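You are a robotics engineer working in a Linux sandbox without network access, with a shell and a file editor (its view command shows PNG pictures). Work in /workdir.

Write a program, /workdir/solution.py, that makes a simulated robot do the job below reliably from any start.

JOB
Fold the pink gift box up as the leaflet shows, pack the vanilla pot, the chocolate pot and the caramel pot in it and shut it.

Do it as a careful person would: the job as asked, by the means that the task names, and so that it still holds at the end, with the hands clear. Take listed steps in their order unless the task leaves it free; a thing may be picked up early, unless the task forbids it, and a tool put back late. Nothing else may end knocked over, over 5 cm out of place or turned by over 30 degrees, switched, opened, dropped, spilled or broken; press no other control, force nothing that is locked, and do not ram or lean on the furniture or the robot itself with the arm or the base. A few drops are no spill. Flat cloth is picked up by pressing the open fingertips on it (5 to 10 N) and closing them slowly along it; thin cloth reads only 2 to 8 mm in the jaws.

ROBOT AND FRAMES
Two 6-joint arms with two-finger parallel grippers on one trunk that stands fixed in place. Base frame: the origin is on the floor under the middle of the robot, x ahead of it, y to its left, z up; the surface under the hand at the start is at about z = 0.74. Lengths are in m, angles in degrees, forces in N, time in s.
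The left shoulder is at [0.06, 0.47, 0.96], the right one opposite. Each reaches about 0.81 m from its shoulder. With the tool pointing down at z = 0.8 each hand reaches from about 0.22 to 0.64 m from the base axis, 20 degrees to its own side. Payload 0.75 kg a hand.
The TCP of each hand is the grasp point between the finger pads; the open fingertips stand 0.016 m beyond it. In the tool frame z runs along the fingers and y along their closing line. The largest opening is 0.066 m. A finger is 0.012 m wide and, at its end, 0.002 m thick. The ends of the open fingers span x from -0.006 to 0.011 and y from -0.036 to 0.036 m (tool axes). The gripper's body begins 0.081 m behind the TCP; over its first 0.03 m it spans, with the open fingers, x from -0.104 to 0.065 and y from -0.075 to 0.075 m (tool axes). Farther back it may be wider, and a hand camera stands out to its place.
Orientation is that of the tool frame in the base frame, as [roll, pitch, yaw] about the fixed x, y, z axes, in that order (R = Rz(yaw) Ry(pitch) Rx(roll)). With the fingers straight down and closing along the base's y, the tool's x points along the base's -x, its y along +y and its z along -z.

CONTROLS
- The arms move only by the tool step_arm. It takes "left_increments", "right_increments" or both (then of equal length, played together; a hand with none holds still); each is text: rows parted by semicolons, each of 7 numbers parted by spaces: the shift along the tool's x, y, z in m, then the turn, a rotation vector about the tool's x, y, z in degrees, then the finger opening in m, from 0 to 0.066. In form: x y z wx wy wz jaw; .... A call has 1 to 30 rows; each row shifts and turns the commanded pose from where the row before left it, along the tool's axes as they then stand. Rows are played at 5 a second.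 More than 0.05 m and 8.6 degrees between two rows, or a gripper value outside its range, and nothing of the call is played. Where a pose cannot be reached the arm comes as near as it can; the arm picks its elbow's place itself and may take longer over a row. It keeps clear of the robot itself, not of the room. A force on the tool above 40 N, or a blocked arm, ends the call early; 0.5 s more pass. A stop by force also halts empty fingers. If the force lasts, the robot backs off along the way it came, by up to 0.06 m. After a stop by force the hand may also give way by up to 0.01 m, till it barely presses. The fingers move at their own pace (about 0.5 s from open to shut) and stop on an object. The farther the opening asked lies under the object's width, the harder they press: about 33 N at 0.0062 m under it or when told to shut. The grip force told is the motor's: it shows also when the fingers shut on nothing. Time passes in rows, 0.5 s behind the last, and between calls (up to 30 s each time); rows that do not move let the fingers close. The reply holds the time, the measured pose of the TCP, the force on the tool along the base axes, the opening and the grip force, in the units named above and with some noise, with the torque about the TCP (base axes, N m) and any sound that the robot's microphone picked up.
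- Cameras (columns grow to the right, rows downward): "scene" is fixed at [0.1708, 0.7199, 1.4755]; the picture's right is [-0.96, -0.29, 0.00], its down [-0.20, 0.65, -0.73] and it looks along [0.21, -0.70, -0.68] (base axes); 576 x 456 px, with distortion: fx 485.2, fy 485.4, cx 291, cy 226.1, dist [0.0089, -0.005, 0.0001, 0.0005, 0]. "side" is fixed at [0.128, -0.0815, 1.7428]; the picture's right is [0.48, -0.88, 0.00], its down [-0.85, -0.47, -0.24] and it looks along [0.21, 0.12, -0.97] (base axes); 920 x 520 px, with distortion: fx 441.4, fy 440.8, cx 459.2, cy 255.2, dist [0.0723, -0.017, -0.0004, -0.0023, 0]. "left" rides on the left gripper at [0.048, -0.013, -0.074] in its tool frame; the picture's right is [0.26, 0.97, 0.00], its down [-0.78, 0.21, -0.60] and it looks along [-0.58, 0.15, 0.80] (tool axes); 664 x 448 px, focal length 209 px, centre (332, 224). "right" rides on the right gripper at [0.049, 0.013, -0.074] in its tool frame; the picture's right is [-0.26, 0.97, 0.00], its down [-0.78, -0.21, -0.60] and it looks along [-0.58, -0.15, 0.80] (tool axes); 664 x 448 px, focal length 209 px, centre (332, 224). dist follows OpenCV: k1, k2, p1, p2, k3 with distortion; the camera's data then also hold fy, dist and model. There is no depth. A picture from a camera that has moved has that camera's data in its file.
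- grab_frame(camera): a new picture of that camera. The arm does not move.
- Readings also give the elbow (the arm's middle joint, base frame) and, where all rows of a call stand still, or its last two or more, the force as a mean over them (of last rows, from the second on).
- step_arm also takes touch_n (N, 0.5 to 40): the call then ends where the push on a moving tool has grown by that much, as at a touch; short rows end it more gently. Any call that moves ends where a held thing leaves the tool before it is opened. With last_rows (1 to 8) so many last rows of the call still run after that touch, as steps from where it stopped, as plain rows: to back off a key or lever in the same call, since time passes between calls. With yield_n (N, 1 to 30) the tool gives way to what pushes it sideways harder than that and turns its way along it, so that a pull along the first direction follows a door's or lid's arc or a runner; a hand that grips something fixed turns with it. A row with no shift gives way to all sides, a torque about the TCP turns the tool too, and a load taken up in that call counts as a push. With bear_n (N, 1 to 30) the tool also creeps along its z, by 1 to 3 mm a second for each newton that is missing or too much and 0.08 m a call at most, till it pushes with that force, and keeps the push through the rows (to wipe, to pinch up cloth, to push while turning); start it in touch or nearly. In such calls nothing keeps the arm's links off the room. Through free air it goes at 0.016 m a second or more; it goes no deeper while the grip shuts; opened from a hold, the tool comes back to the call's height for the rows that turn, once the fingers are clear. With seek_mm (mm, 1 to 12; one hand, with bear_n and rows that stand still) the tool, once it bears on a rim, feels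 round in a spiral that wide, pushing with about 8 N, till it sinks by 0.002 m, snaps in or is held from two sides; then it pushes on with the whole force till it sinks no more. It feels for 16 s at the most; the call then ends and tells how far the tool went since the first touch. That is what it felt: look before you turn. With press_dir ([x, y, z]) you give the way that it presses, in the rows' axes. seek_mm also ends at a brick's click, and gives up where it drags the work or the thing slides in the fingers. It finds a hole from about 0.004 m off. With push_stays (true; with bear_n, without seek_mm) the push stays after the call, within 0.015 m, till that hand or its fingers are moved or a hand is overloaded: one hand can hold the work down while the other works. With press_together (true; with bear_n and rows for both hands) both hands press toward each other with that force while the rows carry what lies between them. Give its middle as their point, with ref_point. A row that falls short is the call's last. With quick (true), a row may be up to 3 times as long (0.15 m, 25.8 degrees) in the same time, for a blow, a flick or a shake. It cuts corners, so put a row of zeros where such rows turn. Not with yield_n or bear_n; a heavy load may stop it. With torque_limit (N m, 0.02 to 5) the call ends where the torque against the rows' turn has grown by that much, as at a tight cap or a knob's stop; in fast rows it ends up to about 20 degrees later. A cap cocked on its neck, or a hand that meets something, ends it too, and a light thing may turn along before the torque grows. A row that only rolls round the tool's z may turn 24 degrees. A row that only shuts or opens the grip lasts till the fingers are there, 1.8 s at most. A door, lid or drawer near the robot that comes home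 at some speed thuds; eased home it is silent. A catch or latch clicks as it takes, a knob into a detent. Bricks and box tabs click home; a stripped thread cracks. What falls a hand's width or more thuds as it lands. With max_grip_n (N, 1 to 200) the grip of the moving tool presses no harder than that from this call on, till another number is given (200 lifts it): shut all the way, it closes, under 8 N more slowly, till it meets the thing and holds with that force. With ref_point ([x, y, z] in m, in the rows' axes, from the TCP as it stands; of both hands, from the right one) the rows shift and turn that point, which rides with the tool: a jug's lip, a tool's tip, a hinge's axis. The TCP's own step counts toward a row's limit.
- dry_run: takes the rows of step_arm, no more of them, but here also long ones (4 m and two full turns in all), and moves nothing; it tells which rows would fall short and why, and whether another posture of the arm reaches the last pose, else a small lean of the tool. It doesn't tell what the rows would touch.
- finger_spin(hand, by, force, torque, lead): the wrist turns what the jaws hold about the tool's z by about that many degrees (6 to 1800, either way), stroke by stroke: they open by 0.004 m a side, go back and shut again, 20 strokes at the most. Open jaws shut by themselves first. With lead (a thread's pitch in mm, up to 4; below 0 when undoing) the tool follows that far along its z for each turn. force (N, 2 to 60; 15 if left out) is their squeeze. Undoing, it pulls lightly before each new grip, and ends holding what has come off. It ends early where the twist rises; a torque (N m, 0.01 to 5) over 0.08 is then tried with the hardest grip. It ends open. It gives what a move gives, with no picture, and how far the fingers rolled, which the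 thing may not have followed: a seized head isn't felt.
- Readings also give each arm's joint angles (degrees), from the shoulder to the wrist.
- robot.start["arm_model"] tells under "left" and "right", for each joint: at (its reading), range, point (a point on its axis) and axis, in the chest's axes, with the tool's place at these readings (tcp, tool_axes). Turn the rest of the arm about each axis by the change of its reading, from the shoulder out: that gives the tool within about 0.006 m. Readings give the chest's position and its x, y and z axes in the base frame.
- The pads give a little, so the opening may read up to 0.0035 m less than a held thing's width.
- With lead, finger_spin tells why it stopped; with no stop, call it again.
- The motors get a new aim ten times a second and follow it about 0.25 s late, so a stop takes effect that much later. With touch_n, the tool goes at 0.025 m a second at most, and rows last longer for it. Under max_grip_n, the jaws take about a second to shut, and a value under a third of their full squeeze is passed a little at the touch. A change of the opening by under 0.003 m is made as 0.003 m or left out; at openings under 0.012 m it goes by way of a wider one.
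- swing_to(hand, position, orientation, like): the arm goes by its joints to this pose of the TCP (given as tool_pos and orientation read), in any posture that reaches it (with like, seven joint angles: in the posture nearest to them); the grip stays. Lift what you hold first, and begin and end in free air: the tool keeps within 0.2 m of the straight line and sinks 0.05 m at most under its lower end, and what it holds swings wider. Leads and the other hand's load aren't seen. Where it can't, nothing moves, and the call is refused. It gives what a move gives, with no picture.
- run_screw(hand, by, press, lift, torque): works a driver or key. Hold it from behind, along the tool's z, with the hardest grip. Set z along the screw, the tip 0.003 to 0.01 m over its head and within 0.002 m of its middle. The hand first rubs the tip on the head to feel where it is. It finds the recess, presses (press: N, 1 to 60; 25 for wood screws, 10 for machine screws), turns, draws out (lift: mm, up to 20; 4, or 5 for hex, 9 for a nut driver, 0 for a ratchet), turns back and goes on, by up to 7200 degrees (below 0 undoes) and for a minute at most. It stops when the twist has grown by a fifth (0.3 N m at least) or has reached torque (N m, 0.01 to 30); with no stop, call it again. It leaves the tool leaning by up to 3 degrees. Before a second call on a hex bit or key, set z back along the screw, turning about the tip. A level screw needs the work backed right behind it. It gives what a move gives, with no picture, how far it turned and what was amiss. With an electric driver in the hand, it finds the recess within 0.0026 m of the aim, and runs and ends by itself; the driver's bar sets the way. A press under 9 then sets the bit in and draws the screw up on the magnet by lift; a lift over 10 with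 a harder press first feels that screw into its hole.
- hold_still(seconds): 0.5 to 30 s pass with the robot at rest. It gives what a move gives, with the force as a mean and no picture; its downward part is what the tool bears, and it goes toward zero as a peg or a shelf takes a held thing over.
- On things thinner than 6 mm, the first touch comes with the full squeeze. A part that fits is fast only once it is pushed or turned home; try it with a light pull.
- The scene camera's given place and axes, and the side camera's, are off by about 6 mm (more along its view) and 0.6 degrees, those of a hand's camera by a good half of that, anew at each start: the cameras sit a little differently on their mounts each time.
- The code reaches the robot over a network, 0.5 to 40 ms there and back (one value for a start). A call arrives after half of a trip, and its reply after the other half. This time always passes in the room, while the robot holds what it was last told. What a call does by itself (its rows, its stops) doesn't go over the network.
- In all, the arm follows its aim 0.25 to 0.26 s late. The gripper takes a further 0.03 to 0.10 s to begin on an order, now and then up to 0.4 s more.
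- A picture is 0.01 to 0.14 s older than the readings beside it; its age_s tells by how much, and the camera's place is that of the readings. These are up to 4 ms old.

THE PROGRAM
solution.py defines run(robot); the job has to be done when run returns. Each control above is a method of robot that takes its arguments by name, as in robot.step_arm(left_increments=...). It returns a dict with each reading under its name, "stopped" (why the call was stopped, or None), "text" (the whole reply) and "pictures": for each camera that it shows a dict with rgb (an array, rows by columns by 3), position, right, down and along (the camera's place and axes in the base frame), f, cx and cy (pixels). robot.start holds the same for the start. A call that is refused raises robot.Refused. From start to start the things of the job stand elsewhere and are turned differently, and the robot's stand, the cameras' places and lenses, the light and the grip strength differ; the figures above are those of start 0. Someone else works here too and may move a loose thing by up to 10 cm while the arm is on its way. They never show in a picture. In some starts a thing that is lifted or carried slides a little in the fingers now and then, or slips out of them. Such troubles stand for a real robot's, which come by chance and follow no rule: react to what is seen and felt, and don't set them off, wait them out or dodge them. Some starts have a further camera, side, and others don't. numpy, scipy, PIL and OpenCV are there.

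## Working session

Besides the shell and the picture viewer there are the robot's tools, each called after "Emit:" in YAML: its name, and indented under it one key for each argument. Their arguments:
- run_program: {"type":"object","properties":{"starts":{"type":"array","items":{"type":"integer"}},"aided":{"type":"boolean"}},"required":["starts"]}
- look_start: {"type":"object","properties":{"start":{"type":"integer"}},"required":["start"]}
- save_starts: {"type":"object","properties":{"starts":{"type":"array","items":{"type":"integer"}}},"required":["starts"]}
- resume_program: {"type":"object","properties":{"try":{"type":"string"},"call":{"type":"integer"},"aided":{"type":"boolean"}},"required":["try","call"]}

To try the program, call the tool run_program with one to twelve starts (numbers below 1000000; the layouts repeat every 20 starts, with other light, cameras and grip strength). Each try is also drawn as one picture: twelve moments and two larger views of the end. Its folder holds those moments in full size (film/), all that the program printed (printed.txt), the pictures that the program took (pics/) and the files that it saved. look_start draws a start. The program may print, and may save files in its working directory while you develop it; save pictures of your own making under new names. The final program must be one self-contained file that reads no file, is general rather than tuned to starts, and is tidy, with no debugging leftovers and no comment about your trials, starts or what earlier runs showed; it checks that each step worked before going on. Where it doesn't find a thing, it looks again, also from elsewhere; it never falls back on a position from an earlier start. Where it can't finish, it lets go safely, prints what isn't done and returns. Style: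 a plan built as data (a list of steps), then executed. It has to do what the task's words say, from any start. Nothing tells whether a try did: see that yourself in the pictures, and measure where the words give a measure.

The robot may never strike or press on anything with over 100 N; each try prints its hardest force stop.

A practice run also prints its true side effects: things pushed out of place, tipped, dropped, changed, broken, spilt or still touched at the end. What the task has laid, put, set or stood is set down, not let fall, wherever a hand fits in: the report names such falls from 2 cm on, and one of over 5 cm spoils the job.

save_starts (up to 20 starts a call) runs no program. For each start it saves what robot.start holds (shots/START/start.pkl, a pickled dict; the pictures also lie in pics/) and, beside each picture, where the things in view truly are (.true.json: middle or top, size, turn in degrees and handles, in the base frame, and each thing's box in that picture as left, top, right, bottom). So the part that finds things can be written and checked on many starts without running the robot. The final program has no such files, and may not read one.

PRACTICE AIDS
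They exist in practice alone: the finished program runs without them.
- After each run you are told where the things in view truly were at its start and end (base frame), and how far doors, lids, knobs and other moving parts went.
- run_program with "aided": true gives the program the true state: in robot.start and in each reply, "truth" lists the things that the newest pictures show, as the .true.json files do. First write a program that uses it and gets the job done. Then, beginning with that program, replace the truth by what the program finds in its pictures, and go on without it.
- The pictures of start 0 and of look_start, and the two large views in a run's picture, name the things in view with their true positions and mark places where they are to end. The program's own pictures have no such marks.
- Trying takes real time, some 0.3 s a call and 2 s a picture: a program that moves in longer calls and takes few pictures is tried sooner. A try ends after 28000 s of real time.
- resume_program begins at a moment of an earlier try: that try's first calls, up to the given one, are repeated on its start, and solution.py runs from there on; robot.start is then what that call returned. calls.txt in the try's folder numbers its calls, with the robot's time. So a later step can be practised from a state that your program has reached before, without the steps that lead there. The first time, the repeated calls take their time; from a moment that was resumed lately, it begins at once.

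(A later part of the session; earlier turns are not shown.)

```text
truly, parts that move: pink gift box right outer wall turns from 90 (shut) to 0 (open) degrees: -0 at the start, -0.2 to 90.5 on the way, 89.5 at the end; pink gift box right wall top turns from 90 (shut) to 0 (open) degrees: -0 at the start, -1.3 to 96.6 on the way, 93.9 at the end; pink gift box right front ear turns from 90 (shut) to 0 (open) degrees: -0 at the start, -24.9 to 151.9 on the way, 89.4 at the end; pink gift box right back ear turns from 90 (shut) to 0 (open) degrees: 0 at the start, -1.3 to 148.9 on the way, 89.5 at the end; pink gift box right inner wall turns from 90 (shut) to 0 (open) degrees: -0 at the start, -0.3 to 135.3 on the way, 85.3 at the end; pink gift box front wall turns from 90 (shut) to 0 (open) degrees: 0 at the start, 0 to 148.1 on the way, 89.2 at the end; pink gift box back wall turns from 90 (shut) to 0 (open) degrees: -0 at the start, -0.1 to 144.6 on the way, 91.1 at the end; pink gift box right lid wing turns from 90 (shut) to 0 (open) degrees: 0 at the start, 0 to 114.9 on the way, 88.9 at the end
Done: find the blank
Done: find the pots
Done: slide the blank between the hands
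Done: start the front wall
Done: raise the front wall
Done: start the left wing
Done: start the left end
Done: start the right end
Done: lift the back wall
Done: raise the back wall
Done: fold in the left back ear
Done: fold in the left front ear
Done: fold in the right back ear
Done: fold in the right front ear
Done: stand the front wall upright
Done: raise the right end wall
Done: lock the right end wall
Done: raise the left end wall
Done: lock the left end wall
Done: slide the box to the pots
Done: pack the vanilla pot
Done: pack the chocolate pot
Done: pack the caramel pot
Done: fold the lid's wings
Done: fold the tuck flap
Done: put the wings inside the end walls
Done: put the tuck flap inside the front wall
Done: press the lid shut

start 72: the program ran to its end; ended at 1175 s after 500 calls; force stops 0; side effects: none; picture: runs/106_start72/film.png
truly, at the start (base frame, m): pink gift box middle [0.332, 0.143, 0.741], turned -79.0 degrees; vanilla pot middle [0.33, -0.176, 0.771], turned -95.0 degrees; pink gift box inside top [0.335, 0.144, 0.742], turned -79.0 degrees; chocolate pot middle [0.42, -0.165, 0.771], turned -83.0 degrees; caramel pot middle [0.509, -0.155, 0.771], turned -71.0 degrees; pink gift box front wall middle [0.254, 0.129, 0.741], turned to 0.0 degrees (shut 90.0, open 0.0); pink gift box right outer wall middle [0.356, 0.011, 0.741], turned to -0.0 degrees (shut 90.0, open 0.0); pink gift box back wall middle [0.409, 0.158, 0.741], turned to -0.0 degrees (shut 90.0, open 0.0); pink gift box right front ear middle [0.279, 0.005, 0.741], turned to -0.0 degrees (shut 90.0, open 0.0); pink gift box right back ear middle [0.431, 0.034, 0.741], turned to 0.0 degrees (shut 90.0, open 0.0); pink gift box right wall top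 middle [0.362, -0.018, 0.741], turned to -0.0 degrees (shut 90.0, open 0.0); pot board middle [0.42, -0.165, 0.745], turned -83.0 degrees; pink gift box right inner wall middle [0.367, -0.048, 0.741], turned to -0.0 degrees (shut 90.0, open 0.0); pink gift box lid middle [0.486, 0.172, 0.741], turned to -0.0 degrees (shut 90.0, open 0.0); pink gift box right lid wing middle [0.509, 0.056, 0.741], turned to 0.0 degrees (shut 90.0, open 0.0); pink gift box left outer wall middle [0.307, 0.275, 0.741], turned to -0.0 degrees (shut 90.0, open 0.0)
truly, at the end (base frame, m): pink gift box middle [0.343, 0.069, 0.741], turned -88.0 degrees; vanilla pot middle [0.345, 0.13, 0.763], turned -89.0 degrees; chocolate pot middle [0.345, 0.071, 0.763], turned -76.0 degrees; caramel pot middle [0.346, 0.012, 0.763], turned -64.0 degrees; pink gift box right wall top middle [0.348, -0.034, 0.797], turned to 94.0 degrees (shut 90.0, open 0.0); pink gift box right front ear middle [0.318, -0.035, 0.768], turned to 89.4 degrees (shut 90.0, open 0.0); pink gift box right outer wall middle [0.348, -0.037, 0.769], turned to 89.5 degrees (shut 90.0, open 0.0); pink gift box right lid wing middle [0.347, -0.028, 0.774], turned to 88.9 degrees (shut 90.0, open 0.0); pink gift box right inner wall middle [0.347, -0.031, 0.769], turned to 85.3 degrees (shut 90.0, open 0.0); pot board middle [0.42, -0.165, 0.745], turned -83.0 degrees; pink gift box left wall top middle [0.339, 0.173, 0.797], turned to 86.1 degrees (shut 90.0, open 0.0); pink gift box lid middle [0.343, 0.069, 0.795], turned to 91.0 degrees (shut 90.0, open 0.0); pink gift box left outer wall middle [0.339, 0.175, 0.769], turned to 89.5 degrees (shut 90.0, open 0.0); pink gift box left front ear middle [0.309, 0.172, 0.768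], turned to 89.4 degrees (shut 90.0, open 0.0); pink gift box left inner wall middle [0.339, 0.17, 0.77], turned to 93.1 degrees (shut 90.0, open 0.0); pink gift box left lid wing middle [0.338, 0.167, 0.774], turned to 88.9 degrees (shut 90.0, open 0.0)
truly, parts that move: pink gift box front wall turns from 90 (shut) to 0 (open) degrees: 0 at the start, 0 to 149.1 on the way, 89.1 at the end; pink gift box right outer wall turns from 90 (shut) to 0 (open) degrees: -0 at the start, -0.2 to 90.5 on the way, 89.5 at the end; pink gift box back wall turns from 90 (shut) to 0 (open) degrees: -0 at the start, -0.1 to 146.6 on the way, 91.3 at the end; pink gift box right front ear turns from 90 (shut) to 0 (open) degrees: -0 at the start, -27.7 to 152.5 on the way, 89.4 at the end; pink gift box right back ear turns from 90 (shut) to 0 (open) degrees: 0 at the start, -1.3 to 147.8 on the way, 89.4 at the end; pink gift box right wall top turns from 90 (shut) to 0 (open) degrees: -0 at the start, -2.1 to 96.8 on the way, 94 at the end; pink gift box right inner wall turns from 90 (shut) to 0 (open) degrees: -0 at the start, -0.1 to 138.6 on the way, 85.3 at the end; pink gift box lid turns from 90 (shut) to 0 (open) degrees: -0 at the start, -71.5 to 91.1 on the way, 91 at the end
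Done: find the blank
Done: find the pots
Done: slide the blank between the hands
  start the front wall: the flap has slipped out of the nip
Done: start the front wall
Done: raise the front wall
Done: start the left wing
Done: start the left end
  start the right end: the flap has slipped out of the nip
Done: start the right end
Done: lift the back wall
Done: raise the back wall
Done: fold in the left back ear
Done: fold in the left front ear
Done: fold in the right back ear
Done: fold in the right front ear
Done: stand the front wall upright
Done: raise the right end wall
Done: lock the right end wall
Done: raise the left end wall
Done: lock the left end wall
Done: slide the box to the pots
Done: pack the vanilla pot
Done: pack the chocolate pot
Done: pack the caramel pot
Done: fold the lid's wings
Done: fold the tuck flap
Done: put the wings inside the end walls
  put the tuck flap inside the front wall: something is in the right hand's way
Done: put the tuck flap inside the front wall
Done: press the lid shut

start 73: the program ran to its end; ended at 879 s after 379 calls; force stops 2, the hardest at 40 N; side effects: none; picture: runs/106_start73/film.png
truly, at the start (base frame, m): pink gift box middle [0.334, 0.161, 0.741], turned -109.0 degrees; vanilla pot middle [0.351, -0.203, 0.771], turned -89.0 degrees; pink gift box inside top [0.337, 0.16, 0.742], turned -109.0 degrees; chocolate pot middle [0.438, -0.182, 0.771], turned -77.0 degrees; caramel pot middle [0.526, -0.162, 0.771], turned -65.0 degrees; pot board middle [0.438, -0.182, 0.745], turned -77.0 degrees; pink gift box right inner wall middle [0.27, -0.022, 0.741], turned to -0.0 degrees (shut 90.0, open 0.0); pink gift box right lid wing middle [0.444, -0.003, 0.741], turned to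 0.0 degrees (shut 90.0, open 0.0); pink gift box right back ear middle [0.365, 0.017, 0.741], turned to 0.0 degrees (shut 90.0, open 0.0); pink gift box right wall top middle [0.279, 0.006, 0.741], turned to -0.0 degrees (shut 90.0, open 0.0); pink gift box right front ear middle [0.219, 0.068, 0.741], turned to -0.0 degrees (shut 90.0, open 0.0); pink gift box front wall middle [0.259, 0.187, 0.741], turned to 0.0 degrees (shut 90.0, open 0.0); pink gift box right outer wall middle [0.289, 0.034, 0.741], turned to -0.0 degrees (shut 90.0, open 0.0); pink gift box back wall middle [0.408, 0.135, 0.741], turned to -0.0 degrees (shut 90.0, open 0.0); pink gift box left front ear middle [0.302, 0.305, 0.741], turned to -0.0 degrees (shut 90.0, open 0.0); pink gift box left outer wall middle [0.378, 0.287, 0.741], turned to -0.0 degrees (shut 90.0, open 0.0)
truly, at the end (base frame, m): pink gift box middle [0.374, 0.154, 0.741], turned -107.0 degrees; vanilla pot middle [0.351, -0.203, 0.771], turned -89.0 degrees; pink gift box inside top [0.378, 0.153, 0.742], turned -107.0 degrees; chocolate pot middle [0.438, -0.182, 0.771], turned -77.0 degrees; caramel pot middle [0.526, -0.162, 0.771], turned -65.0 degrees; pink gift box left front ear middle [0.358, 0.29, 0.767], turned to -9.1 degrees (shut 90.0, open 0.0); pink gift box left inner wall middle [0.429, 0.332, 0.766], turned to 32.6 degrees (shut 90.0, open 0.0); pink gift box left wall top middle [0.422, 0.31, 0.748], turned to 1.0 degrees (shut 90.0, open 0.0); pink gift box right inner wall middle [0.318, -0.03, 0.751], turned to 21.1 degrees (shut 90.0, open 0.0); pink gift box left outer wall middle [0.413, 0.282, 0.744], turned to 7.0 degrees (shut 90.0, open 0.0); pot board middle [0.438, -0.182, 0.745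], turned -77.0 degrees; pink gift box right lid wing middle [0.446, 0.008, 0.822], turned to 0.9 degrees (shut 90.0, open 0.0); pink gift box left back ear middle [0.442, 0.243, 0.773], turned to 84.4 degrees (shut 90.0, open 0.0); pink gift box right wall top middle [0.326, -0.003, 0.741], turned to 0.5 degrees (shut 90.0, open 0.0); pink gift box right back ear middle [0.394, 0.016, 0.766], turned to -1.1 degrees (shut 90.0, open 0.0); pink gift box right outer wall middle [0.335, 0.026, 0.741], turned to 0.0 degrees (shut 90.0, open 0.0)
truly, parts that move: pink gift box right inner wall turns from 90 (shut) to 0 (open) degrees: -0 at the start, -0.1 to 44.8 on the way, 21.1 at the end; pink gift box right lid wing turns from 90 (shut) to 0 (open) degrees: 0 at the start, 0 to 1.3 on the way, 0.9 at the end; pink gift box right back ear turns from 90 (shut) to 0 (open) degrees: 0 at the start, -1.3 to 1.3 on the way, -1.1 at the end; pink gift box right wall top turns from 90 (shut) to 0 (open) degrees: -0 at the start, -0.5 to 8.3 on the way, 0.5 at the end; pink gift box right front ear turns from 90 (shut) to 0 (open) degrees: -0 at the start, -31.9 to 0.1 on the way, -15.2 at the end; pink gift box front wall turns from 90 (shut) to 0 (open) degrees: 0 at the start, 0 to 151.2 on the way, 89.4 at the end; pink gift box right outer wall turns from 90 (shut) to 0 (open) degrees: -0 at the start, -0.2 to 0.5 on the way, 0 at the end; pink gift box back wall turns from 90 (shut) to 0 (open) degrees: -0 at the start, -0.1 to 146.7 on the way, 71.6 at the end
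Done: find the blank
Done: find the pots
Done: slide the blank between the hands
  start the front wall: the flap has slipped out of the nip
Done: start the front wall
Done: raise the front wall
Done: start the left wing
  start the left end: stopped in row 2 (left hand): the force on the tool passed its limit at 40 N (the readings are from after the stop); the commanded pose is now the measured one
Done: start the left end
Done: start the right end
Done: lift the back wall
Done: raise the back wall
Done: fold in the left back ear
  fold in the left front ear: something is in the left hand's way
  fold in the left front ear: stopped in row 6 (right hand): the force on the tool passed its limit at 40 N (the readings are from after the stop); the commanded pose is now the measured one
  fold in the left front ear: not folded far enough: left front ear
  fold in the left front ear: something is in the left hand's way
Not done: fold in the left front ear; fold in the right back ear; fold in the right front ear; stand the front wall upright; raise the right end wall; lock the right end wall; raise the left end wall; lock the left end wall; slide the box to the pots; pack the vanilla pot; pack the chocolate pot; pack the caramel pot; fold the lid's wings; fold the tuck flap; put the wings inside the end walls; put the tuck flap inside the front wall; press the lid shut

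start 74: the program ran to its end; ended at 991 s after 446 calls; force stops 0; side effects: none; picture: runs/106_start74/film.png
truly, at the start (base frame, m): pink gift box middle [0.329, 0.191, 0.741], turned -113.0 degrees; vanilla pot middle [0.308, -0.147, 0.771], turned -122.0 degrees; pink gift box inside top [0.333, 0.19, 0.742], turned -113.0 degrees; chocolate pot middle [0.392, -0.178, 0.771], turned -110.0 degrees; caramel pot middle [0.477, -0.209, 0.771], turned -98.0 degrees; pink gift box back wall middle [0.402, 0.16, 0.741], turned to -0.0 degrees (shut 90.0, open 0.0); pink gift box right outer wall middle [0.276, 0.068, 0.741], turned to -0.0 degrees (shut 90.0, open 0.0); pink gift box front wall middle [0.257, 0.222, 0.741], turned to 0.0 degrees (shut 90.0, open 0.0); pink gift box right back ear middle [0.351, 0.045, 0.741], turned to 0.0 degrees (shut 90.0, open 0.0); pot board middle [0.392, -0.178, 0.745], turned -110.0 degrees; pink gift box right wall top middle [0.264, 0.04, 0.741], turned to -0.0 degrees (shut 90.0, open 0.0); pink gift box right front ear middle [0.209, 0.106, 0.741], turned to -0.0 degrees (shut 90.0, open 0.0); pink gift box right inner wall middle [0.253, 0.013, 0.741], turned to -0.0 degrees (shut 90.0, open 0.0); pink gift box lid middle [0.473, 0.129, 0.741], turned to -0.0 degrees (shut 90.0, open 0.0); pink gift box right lid wing middle [0.428, 0.02, 0.741], turned to 0.0 degrees (shut 90.0, open 0.0); pink gift box left outer wall middle [0.382, 0.314, 0.741], turned to -0.0 degrees (shut 90.0, open 0.0)
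truly, at the end (base frame, m): pink gift box middle [0.339, 0.07, 0.741], turned -91.0 degrees; vanilla pot middle [0.34, 0.129, 0.763], turned -136.0 degrees; chocolate pot middle [0.339, 0.071, 0.763], turned -108.0 degrees; caramel pot middle [0.338, 0.013, 0.763], turned -96.0 degrees; pink gift box right wall top middle [0.338, -0.034, 0.797], turned to 94.4 degrees (shut 90.0, open 0.0); pink gift box right outer wall middle [0.338, -0.036, 0.769], turned to 89.5 degrees (shut 90.0, open 0.0); pink gift box right lid wing middle [0.337, -0.028, 0.774], turned to 88.9 degrees (shut 90.0, open 0.0); pink gift box right front ear middle [0.309, -0.033, 0.768], turned to 89.4 degrees (shut 90.0, open 0.0); pink gift box right inner wall middle [0.338, -0.031, 0.769], turned to 84.8 degrees (shut 90.0, open 0.0); pot board middle [0.392, -0.178, 0.745], turned -110.0 degrees; pink gift box right back ear middle [0.366, -0.034, 0.767], turned to 89.5 degrees (shut 90.0, open 0.0); pink gift box left wall top middle [0.341, 0.174, 0.797], turned to 94.3 degrees (shut 90.0, open 0.0); pink gift box left outer wall middle [0.341, 0.176, 0.769], turned to 89.5 degrees (shut 90.0, open 0.0); pink gift box left front ear middle [0.311, 0.174, 0.768], turned to 89.4 degrees (shut 90.0, open 0.0); pink gift box lid middle [0.339, 0.07, 0.795], turned to 91.0 degrees (shut 90.0, open 0.0); pink gift box left lid wing middle [0.34, 0.168, 0.774], turned to 88.9 degrees (shut 90.0, open 0.0)
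truly, parts that move: pink gift box back wall turns from 90 (shut) to 0 (open) degrees: -0 at the start, -0.1 to 144.7 on the way, 91.4 at the end; pink gift box right outer wall turns from 90 (shut) to 0 (open) degrees: -0 at the start, -0.2 to 90.5 on the way, 89.5 at the end; pink gift box front wall turns from 90 (shut) to 0 (open) degrees: 0 at the start, 0 to 148.2 on the way, 89.1 at the end; pink gift box right back ear turns from 90 (shut) to 0 (open) degrees: 0 at the start, -1.3 to 147.4 on the way, 89.5 at the end; pink gift box right wall top turns from 90 (shut) to 0 (open) degrees: -0 at the start, -0.6 to 96.7 on the way, 94.4 at the end; pink gift box right front ear turns from 90 (shut) to 0 (open) degrees: -0 at the start, -25.1 to 151 on the way, 89.4 at the end; pink gift box right inner wall turns from 90 (shut) to 0 (open) degrees: -0 at the start, -0.4 to 135 on the way, 84.8 at the end; pink gift box lid turns from 90 (shut) to 0 (open) degrees: -0 at the start, -66.4 to 91 on the way, 91 at the end
Done: find the blank
Done: find the pots
Done: slide the blank between the hands
Done: start the front wall
Done: raise the front wall
Done: start the left wing
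Done: start the left end
Done: start the right end
Done: lift the back wall
Done: raise the back wall
Done: fold in the left back ear
Done: fold in the left front ear
Done: fold in the right back ear
Done: fold in the right front ear
Done: stand the front wall upright
Done: raise the right end wall
Done: lock the right end wall
Done: raise the left end wall
Done: lock the left end wall
Done: slide the box to the pots
Done: pack the vanilla pot
Done: pack the chocolate pot
Done: pack the caramel pot
Done: fold the lid's wings
Done: fold the tuck flap
Done: put the wings inside the end walls
Done: put the tuck flap inside the front wall
Done: press the lid shut

start 75: the program ran to its end; ended at 1047 s after 450 calls; force stops 0; side effects: none; picture: runs/106_start75/film.png
truly, at the start (base frame, m): pink gift box middle [0.317, 0.161, 0.741], turned -86.0 degrees; vanilla pot middle [0.325, -0.168, 0.771], turned -106.0 degrees; pink gift box inside top [0.321, 0.161, 0.742], turned -86.0 degrees; chocolate pot middle [0.415, -0.175, 0.771], turned -94.0 degrees; caramel pot middle [0.504, -0.181, 0.771], turned -82.0 degrees; pink gift box back wall middle [0.396, 0.166, 0.741], turned to -0.0 degrees (shut 90.0, open 0.0); pink gift box front wall middle [0.238, 0.156, 0.741], turned to 0.0 degrees (shut 90.0, open 0.0); pink gift box right outer wall middle [0.326, 0.027, 0.741], turned to -0.0 degrees (shut 90.0, open 0.0); pink gift box right back ear middle [0.402, 0.041, 0.741], turned to 0.0 degrees (shut 90.0, open 0.0); pink gift box right front ear middle [0.248, 0.03, 0.741], turned to -0.0 degrees (shut 90.0, open 0.0); pink gift box right wall top middle [0.328, -0.003, 0.741], turned to -0.0 degrees (shut 90.0, open 0.0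); pink gift box lid middle [0.474, 0.171, 0.741], turned to -0.0 degrees (shut 90.0, open 0.0); pink gift box right inner wall middle [0.33, -0.033, 0.741], turned to -0.0 degrees (shut 90.0, open 0.0); pink gift box left outer wall middle [0.308, 0.295, 0.741], turned to -0.0 degrees (shut 90.0, open 0.0); pink gift box left back ear middle [0.386, 0.291, 0.741], turned to 0.0 degrees (shut 90.0, open 0.0); pink gift box right lid wing middle [0.482, 0.053, 0.741], turned to 0.0 degrees (shut 90.0, open 0.0)
truly, at the end (base frame, m): pink gift box middle [0.336, 0.073, 0.741], turned -87.0 degrees; vanilla pot middle [0.336, 0.134, 0.763], turned -103.0 degrees; pink gift box inside top [0.34, 0.074, 0.742], turned -87.0 degrees; chocolate pot middle [0.339, 0.074, 0.763], turned -91.0 degrees; caramel pot middle [0.342, 0.016, 0.763], turned -78.0 degrees; pink gift box right wall top middle [0.34, -0.03, 0.797], turned to 94.4 degrees (shut 90.0, open 0.0); pink gift box right outer wall middle [0.34, -0.032, 0.769], turned to 89.5 degrees (shut 90.0, open 0.0); pink gift box right lid wing middle [0.339, -0.024, 0.774], turned to 88.9 degrees (shut 90.0, open 0.0); pink gift box right inner wall middle [0.34, -0.027, 0.769], turned to 84.8 degrees (shut 90.0, open 0.0); pot board middle [0.415, -0.175, 0.745], turned -94.0 degrees; pink gift box left wall top middle [0.331, 0.177, 0.797], turned to 89.6 degrees (shut 90.0, open 0.0); pink gift box left outer wall middle [0.331, 0.179, 0.769], turned to 89.5 degrees (shut 90.0, open 0.0); pink gift box lid middle [0.335, 0.073, 0.795], turned to 91.0 degrees (shut 90.0, open 0.0); pink gift box left front ear middle [0.302, 0.176, 0.768], turned to 89.4 degrees (shut 90.0, open 0.0); pink gift box left inner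 wall middle [0.331, 0.174, 0.77], turned to 89.7 degrees (shut 90.0, open 0.0); pink gift box left lid wing middle [0.331, 0.171, 0.774], turned to 88.9 degrees (shut 90.0, open 0.0)
truly, parts that move: pink gift box back wall turns from 90 (shut) to 0 (open) degrees: -0 at the start, -0.1 to 146.1 on the way, 91.4 at the end; pink gift box front wall turns from 90 (shut) to 0 (open) degrees: 0 at the start, 0 to 147.7 on the way, 89.1 at the end; pink gift box right outer wall turns from 90 (shut) to 0 (open) degrees: -0 at the start, -0.2 to 90.5 on the way, 89.5 at the end; pink gift box right back ear turns from 90 (shut) to 0 (open) degrees: 0 at the start, -1.3 to 149.5 on the way, 89.5 at the end; pink gift box right front ear turns from 90 (shut) to 0 (open) degrees: -0 at the start, -23.6 to 147.5 on the way, 89.4 at the end; pink gift box right wall top turns from 90 (shut) to 0 (open) degrees: -0 at the start, -0.7 to 96.3 on the way, 94.4 at the end; pink gift box lid turns from 90 (shut) to 0 (open) degrees: -0 at the start, -70.7 to 91 on the way, 91 at the end; pink gift box right inner wall turns from 90 (shut) to 0 (open) degrees: -0 at the start, -0 to 136 on the way, 84.8 at the end
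Done: find the blank
Done: find the pots
Done: slide the blank between the hands
Done: start the front wall
Done: raise the front wall
  start the left wing: the flap has slipped out of the nip
Done: start the left wing
Done: start the left end
Done: start the right end
Done: lift the back wall
Done: raise the back wall
Done: fold in the left back ear
Done: fold in the left front ear
Done: fold in the right back ear
Done: fold in the right front ear
Done: stand the front wall upright
Done: raise the right end wall
Done: lock the right end wall
Done: raise the left end wall
Done: lock the left end wall
Done: slide the box to the pots
Done: pack the vanilla pot
Done: pack the chocolate pot
Done: pack the caramel pot
Done: fold the lid's wings
Done: fold the tuck flap
Done: put the wings inside the end walls
Done: put the tuck flap inside the front wall
Done: press the lid shut

start 76: the program ran to its end; ended at 1215 s after 535 calls; force stops 0; side effects: none; picture: runs/106_start76/film.png
truly, at the start (base frame, m): pink gift box middle [0.309, 0.12, 0.741], turned -73.0 degrees; vanilla pot middle [0.349, -0.175, 0.771], turned -104.0 degrees; pink gift box inside top [0.313, 0.121, 0.742], turned -73.0 degrees; chocolate pot middle [0.439, -0.179, 0.771], turned -92.0 degrees; caramel pot middle [0.529, -0.183, 0.771], turned -80.0 degrees; pink gift box back wall middle [0.384, 0.144, 0.741], turned to -0.0 degrees (shut 90.0, open 0.0); pink gift box right outer wall middle [0.349, -0.008, 0.741], turned to -0.0 degrees (shut 90.0, open 0.0); pink gift box front wall middle [0.234, 0.096, 0.741], turned to 0.0 degrees (shut 90.0, open 0.0); pink gift box right back ear middle [0.42, 0.023, 0.741], turned to 0.0 degrees (shut 90.0, open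 0.0); pink gift box right wall top middle [0.358, -0.037, 0.741], turned to -0.0 degrees (shut 90.0, open 0.0); pink gift box right front ear middle [0.273, -0.023, 0.741], turned to -0.0 degrees (shut 90.0, open 0.0); pink gift box lid middle [0.459, 0.167, 0.741], turned to -0.0 degrees (shut 90.0, open 0.0); pink gift box right lid wing middle [0.495, 0.055, 0.741], turned to 0.0 degrees (shut 90.0, open 0.0); pink gift box right inner wall middle [0.367, -0.065, 0.741], turned to -0.0 degrees (shut 90.0, open 0.0); pink gift box left back ear middle [0.345, 0.263, 0.741], turned to 0.0 degrees (shut 90.0, open 0.0); pink gift box left outer wall middle [0.269, 0.248, 0.741], turned to -0.0 degrees (shut 90.0, open 0.0)
truly, at the end (base frame, m): pink gift box middle [0.345, 0.069, 0.741], turned -86.0 degrees; vanilla pot middle [0.345, 0.128, 0.763], turned -101.0 degrees; pink gift box inside top [0.349, 0.069, 0.742], turned -86.0 degrees; chocolate pot middle [0.348, 0.071, 0.763], turned -87.0 degrees; caramel pot middle [0.352, 0.01, 0.763], turned -76.0 degrees; pink gift box right wall top middle [0.352, -0.035, 0.797], turned to 92.4 degrees (shut 90.0, open 0.0); pink gift box right front ear middle [0.323, -0.037, 0.768], turned to 89.4 degrees (shut 90.0, open 0.0); pink gift box right outer wall middle [0.353, -0.037, 0.769], turned to 89.5 degrees (shut 90.0, open 0.0); pink gift box right lid wing middle [0.352, -0.029, 0.774], turned to 88.9 degrees (shut 90.0, open 0.0); pink gift box right inner wall middle [0.352, -0.032, 0.77], turned to 86.8 degrees (shut 90.0, open 0.0); pink gift box right back ear middle [0.381, -0.033, 0.767], turned to 89.5 degrees (shut 90.0, open 0.0); pot board middle [0.439, -0.179, 0.745], turned -92.0 degrees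; pink gift box left wall top middle [0.338, 0.172, 0.797], turned to 93.5 degrees (shut 90.0, open 0.0); pink gift box lid middle [0.346, 0.069, 0.795], turned to 91.4 degrees (shut 90.0, open 0.0); pink gift box left outer wall middle [0.338, 0.175, 0.769], turned to 89.5 degrees (shut 90.0, open 0.0); pink gift box left front ear middle [0.309, 0.17, 0.768], turned to 89.4 degrees (shut 90.0, open 0.0)
truly, parts that move: pink gift box back wall turns from 90 (shut) to 0 (open) degrees: -0 at the start, -0.1 to 146.9 on the way, 90.9 at the end; pink gift box right outer wall turns from 90 (shut) to 0 (open) degrees: -0 at the start, -0.2 to 90.5 on the way, 89.5 at the end; pink gift box front wall turns from 90 (shut) to 0 (open) degrees: 0 at the start, 0 to 149.2 on the way, 89.2 at the end; pink gift box right back ear turns from 90 (shut) to 0 (open) degrees: 0 at the start, -1.3 to 151.1 on the way, 89.5 at the end; pink gift box right wall top turns from 90 (shut) to 0 (open) degrees: -0 at the start, -1.6 to 96.5 on the way, 92.4 at the end; pink gift box right front ear turns from 90 (shut) to 0 (open) degrees: -0 at the start, -27.7 to 152.5 on the way, 89.4 at the end; pink gift box lid turns from 90 (shut) to 0 (open) degrees: -0 at the start, -70.9 to 91.5 on the way, 91.4 at the end; pink gift box right lid wing turns from 90 (shut) to 0 (open) degrees: 0 at the start, -0.8 to 114.3 on the way, 88.9 at the end
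Done: find the blank
Done: find the pots
Done: slide the blank between the hands
  start the front wall: the flap has slipped out of the nip
Done: start the front wall
Done: raise the front wall
  start the left wing: the flap has slipped out of the nip
Done: start the left wing
Done: start the left end
Done: start the right end
Done: lift the back wall
Done: raise the back wall
Done: fold in the left back ear
Done: fold in the left front ear
Done: fold in the right back ear
Done: fold in the right front ear
Done: stand the front wall upright
Done: raise the right end wall
Done: lock the right end wall
Done: raise the left end wall
  lock the left end wall: the tab has not clicked
Done: lock the left end wall
Done: slide the box to the pots
Done: pack the vanilla pot
Done: pack the chocolate pot
Done: pack the caramel pot
Done: fold the lid's wings
Done: fold the tuck flap
Done: put the wings inside the end walls
Done: put the tuck flap inside the front wall
Done: press the lid shut

start 77: the program ran to its end; ended at 1033 s after 454 calls; force stops 0; side effects: none; picture: runs/106_start77/film.png
truly, at the start (base frame, m): pink gift box middle [0.353, 0.125, 0.741], turned -94.0 degrees; vanilla pot middle [0.333, -0.199, 0.771], turned -79.0 degrees; pink gift box inside top [0.357, 0.125, 0.742], turned -94.0 degrees; chocolate pot middle [0.416, -0.165, 0.771], turned -67.0 degrees; caramel pot middle [0.499, -0.13, 0.771], turned -55.0 degrees; pink gift box front wall middle [0.274, 0.131, 0.741], turned to 0.0 degrees (shut 90.0, open 0.0); pink gift box right front ear middle [0.267, 0.005, 0.741], turned to -0.0 degrees (shut 90.0, open 0.0); pot board middle [0.416, -0.165, 0.745], turned -67.0 degrees; pink gift box right inner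 wall middle [0.339, -0.068, 0.741], turned to -0.0 degrees (shut 90.0, open 0.0); pink gift box left front ear middle [0.284, 0.256, 0.741], turned to -0.0 degrees (shut 90.0, open 0.0); pink gift box right wall top middle [0.341, -0.039, 0.741], turned to -0.0 degrees (shut 90.0, open 0.0); pink gift box right outer wall middle [0.344, -0.008, 0.741], turned to -0.0 degrees (shut 90.0, open 0.0); pink gift box back wall middle [0.432, 0.12, 0.741], turned to -0.0 degrees (shut 90.0, open 0.0); pink gift box left outer wall middle [0.362, 0.259, 0.741], turned to -0.0 degrees (shut 90.0, open 0.0); pink gift box left wall top middle [0.364, 0.289, 0.741], turned to -0.0 degrees (shut 90.0, open 0.0); pink gift box right back ear middle [0.421, -0.005, 0.741], turned to 0.0 degrees (shut 90.0, open 0.0)
truly, at the end (base frame, m): pink gift box middle [0.343, 0.065, 0.741], turned -92.0 degrees; vanilla pot middle [0.348, 0.125, 0.763], turned -78.0 degrees; pink gift box inside top [0.347, 0.065, 0.742], turned -92.0 degrees; chocolate pot middle [0.344, 0.065, 0.763], turned -64.0 degrees; caramel pot middle [0.344, 0.006, 0.763], turned -39.0 degrees; pink gift box right wall top middle [0.339, -0.039, 0.797], turned to 94.3 degrees (shut 90.0, open 0.0); pink gift box right outer wall middle [0.339, -0.041, 0.769], turned to 89.5 degrees (shut 90.0, open 0.0); pink gift box right lid wing middle [0.338, -0.033, 0.774], turned to 88.9 degrees (shut 90.0, open 0.0); pink gift box right front ear middle [0.31, -0.037, 0.768], turned to 89.4 degrees (shut 90.0, open 0.0); pink gift box right inner wall middle [0.339, -0.036, 0.769], turned to 84.9 degrees (shut 90.0, open 0.0); pink gift box right back ear middle [0.367, -0.04, 0.767], turned to 89.5 degrees (shut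 90.0, open 0.0); pot board middle [0.416, -0.165, 0.745], turned -67.0 degrees; pink gift box left wall top middle [0.347, 0.169, 0.797], turned to 88.4 degrees (shut 90.0, open 0.0); pink gift box lid middle [0.343, 0.065, 0.795], turned to 91.0 degrees (shut 90.0, open 0.0); pink gift box left front ear middle [0.318, 0.17, 0.768], turned to 89.4 degrees (shut 90.0, open 0.0); pink gift box left outer wall middle [0.347, 0.171, 0.769], turned to 89.5 degrees (shut 90.0, open 0.0)
truly, parts that move: pink gift box front wall turns from 90 (shut) to 0 (open) degrees: 0 at the start, 0 to 148 on the way, 89.1 at the end; pink gift box right front ear turns from 90 (shut) to 0 (open) degrees: -0 at the start, -24.5 to 149.3 on the way, 89.4 at the end; pink gift box right inner wall turns from 90 (shut) to 0 (open) degrees: -0 at the start, -0 to 134.8 on the way, 84.9 at the end; pink gift box left front ear turns from 90 (shut) to 0 (open) degrees: -0 at the start, -24.5 to 146.5 on the way, 89.4 at the end; pink gift box right wall top turns from 90 (shut) to 0 (open) degrees: -0 at the start, -1.3 to 96.5 on the way, 94.3 at the end; pink gift box right outer wall turns from 90 (shut) to 0 (open) degrees: -0 at the start, -0.2 to 90.5 on the way, 89.5 at the end; pink gift box back wall turns from 90 (shut) to 0 (open) degrees: -0 at the start, -0.1 to 145.7 on the way, 91.4 at the end; pink gift box left outer wall turns from 90 (shut) to 0 (open) degrees: -0 at the start, -0.2 to 90.5 on the way, 89.5 at the end
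Done: find the blank
Done: find the pots
Done: slide the blank between the hands
Done: start the front wall
Done: raise the front wall
  start the left wing: the flap has slipped out of the nip
Done: start the left wing
Done: start the left end
Done: start the right end
Done: lift the back wall
Done: raise the back wall
Done: fold in the left back ear
Done: fold in the left front ear
Done: fold in the right back ear
Done: fold in the right front ear
Done: stand the front wall upright
Done: raise the right end wall
Done: lock the right end wall
Done: raise the left end wall
Done: lock the left end wall
Done: slide the box to the pots
Done: pack the vanilla pot
Done: pack the chocolate pot
Done: pack the caramel pot
Done: fold the lid's wings
Done: fold the tuck flap
Done: put the wings inside the end walls
Done: put the tuck flap inside the front wall
Done: press the lid shut

start 78: the program ran to its end; ended at 1108 s after 481 calls; force stops 0; side effects: none; picture: runs/106_start78/film.png
truly, at the start (base frame, m): pink gift box middle [0.356, 0.171, 0.741], turned -74.0 degrees; vanilla pot middle [0.352, -0.174, 0.771], turned -95.0 degrees; pink gift box inside top [0.36, 0.172, 0.742], turned -74.0 degrees; chocolate pot middle [0.441, -0.163, 0.771], turned -83.0 degrees; caramel pot middle [0.53, -0.153, 0.771], turned -71.0 degrees; pink gift box back wall middle [0.432, 0.193, 0.741], turned to -0.0 degrees (shut 90.0, open 0.0); pot board middle [0.441, -0.163, 0.745], turned -83.0 degrees; pink gift box front wall middle [0.28, 0.149, 0.741], turned to 0.0 degrees (shut 90.0, open 0.0); pink gift box lid middle [0.506, 0.215, 0.741], turned to -0.0 degrees (shut 90.0, open 0.0); pink gift box right back ear middle [0.466, 0.072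, 0.741], turned to 0.0 degrees (shut 90.0, open 0.0); pink gift box right outer wall middle [0.394, 0.042, 0.741], turned to -0.0 degrees (shut 90.0, open 0.0); pink gift box left back ear middle [0.395, 0.313, 0.741], turned to 0.0 degrees (shut 90.0, open 0.0); pink gift box left outer wall middle [0.318, 0.299, 0.741], turned to -0.0 degrees (shut 90.0, open 0.0); pink gift box right front ear middle [0.317, 0.029, 0.741], turned to -0.0 degrees (shut 90.0, open 0.0); pink gift box right wall top middle [0.402, 0.013, 0.741], turned to -0.0 degrees (shut 90.0, open 0.0); pink gift box left front ear middle [0.246, 0.269, 0.741], turned to -0.0 degrees (shut 90.0, open 0.0)
truly, at the end (base frame, m): pink gift box middle [0.339, 0.068, 0.741], turned -90.0 degrees; vanilla pot middle [0.342, 0.13, 0.763], turned -93.0 degrees; pink gift box inside top [0.343, 0.068, 0.742], turned -90.0 degrees; chocolate pot middle [0.344, 0.072, 0.763], turned -80.0 degrees; caramel pot middle [0.342, 0.011, 0.763], turned -68.0 degrees; pink gift box right wall top middle [0.34, -0.036, 0.797], turned to 93.9 degrees (shut 90.0, open 0.0); pink gift box right outer wall middle [0.34, -0.038, 0.769], turned to 89.5 degrees (shut 90.0, open 0.0); pink gift box right lid wing middle [0.339, -0.03, 0.774], turned to 88.9 degrees (shut 90.0, open 0.0); pink gift box right front ear middle [0.311, -0.036, 0.768], turned to 89.4 degrees (shut 90.0, open 0.0); pink gift box right inner wall middle [0.34, -0.033, 0.769], turned to 85.4 degrees (shut 90.0, open 0.0); pink gift box right back ear middle [0.368, -0.035, 0.767], turned to 89.5 degrees (shut 90.0, open 0.0); pot board middle [0.441, -0.163, 0.745], turned -83.0 degrees; pink gift box left wall top middle [0.338, 0.172, 0.797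], turned to 90.7 degrees (shut 90.0, open 0.0); pink gift box left outer wall middle [0.338, 0.174, 0.769], turned to 89.5 degrees (shut 90.0, open 0.0); pink gift box left front ear middle [0.309, 0.171, 0.768], turned to 89.4 degrees (shut 90.0, open 0.0); pink gift box lid middle [0.339, 0.068, 0.795], turned to 91.2 degrees (shut 90.0, open 0.0)
truly, parts that move: pink gift box back wall turns from 90 (shut) to 0 (open) degrees: -0 at the start, -0.1 to 145.2 on the way, 91.1 at the end; pink gift box front wall turns from 90 (shut) to 0 (open) degrees: 0 at the start, 0 to 148.1 on the way, 89.3 at the end; pink gift box lid turns from 90 (shut) to 0 (open) degrees: -0 at the start, -68.1 to 91.2 on the way, 91.2 at the end; pink gift box right back ear turns from 90 (shut) to 0 (open) degrees: 0 at the start, -1.3 to 146.6 on the way, 89.5 at the end; pink gift box right outer wall turns from 90 (shut) to 0 (open) degrees: -0 at the start, -0.2 to 90.5 on the way, 89.5 at the end; pink gift box left back ear turns from 90 (shut) to 0 (open) degrees: 0 at the start, -10.1 to 145.2 on the way, 89.5 at the end; pink gift box left outer wall turns from 90 (shut) to 0 (open) degrees: -0 at the start, -0.2 to 90.5 on the way, 89.5 at the end; pink gift box right front ear turns from 90 (shut) to 0 (open) degrees: -0 at the start, -24.8 to 150.5 on the way, 89.4 at the end
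Done: find the blank
Done: find the pots
Done: slide the blank between the hands
  start the front wall: the flap has slipped out of the nip
Done: start the front wall
Done: raise the front wall
Done: start the left wing
Done: start the left end
Done: start the right end
Done: lift the back wall
Done: raise the back wall
Done: fold in the left back ear
Done: fold in the left front ear
Done: fold in the right back ear
Done: fold in the right front ear
Done: stand the front wall upright
Done: raise the right end wall
  lock the right end wall: the double wall is not between the fingers
Done: lock the right end wall
Done: raise the left end wall
Done: lock the left end wall
Done: slide the box to the pots
Done: pack the vanilla pot
Done: pack the chocolate pot
Done: pack the caramel pot
Done: fold the lid's wings
Done: fold the tuck flap
Done: put the wings inside the end walls
Done: put the tuck flap inside the front wall
Done: press the lid shut
```

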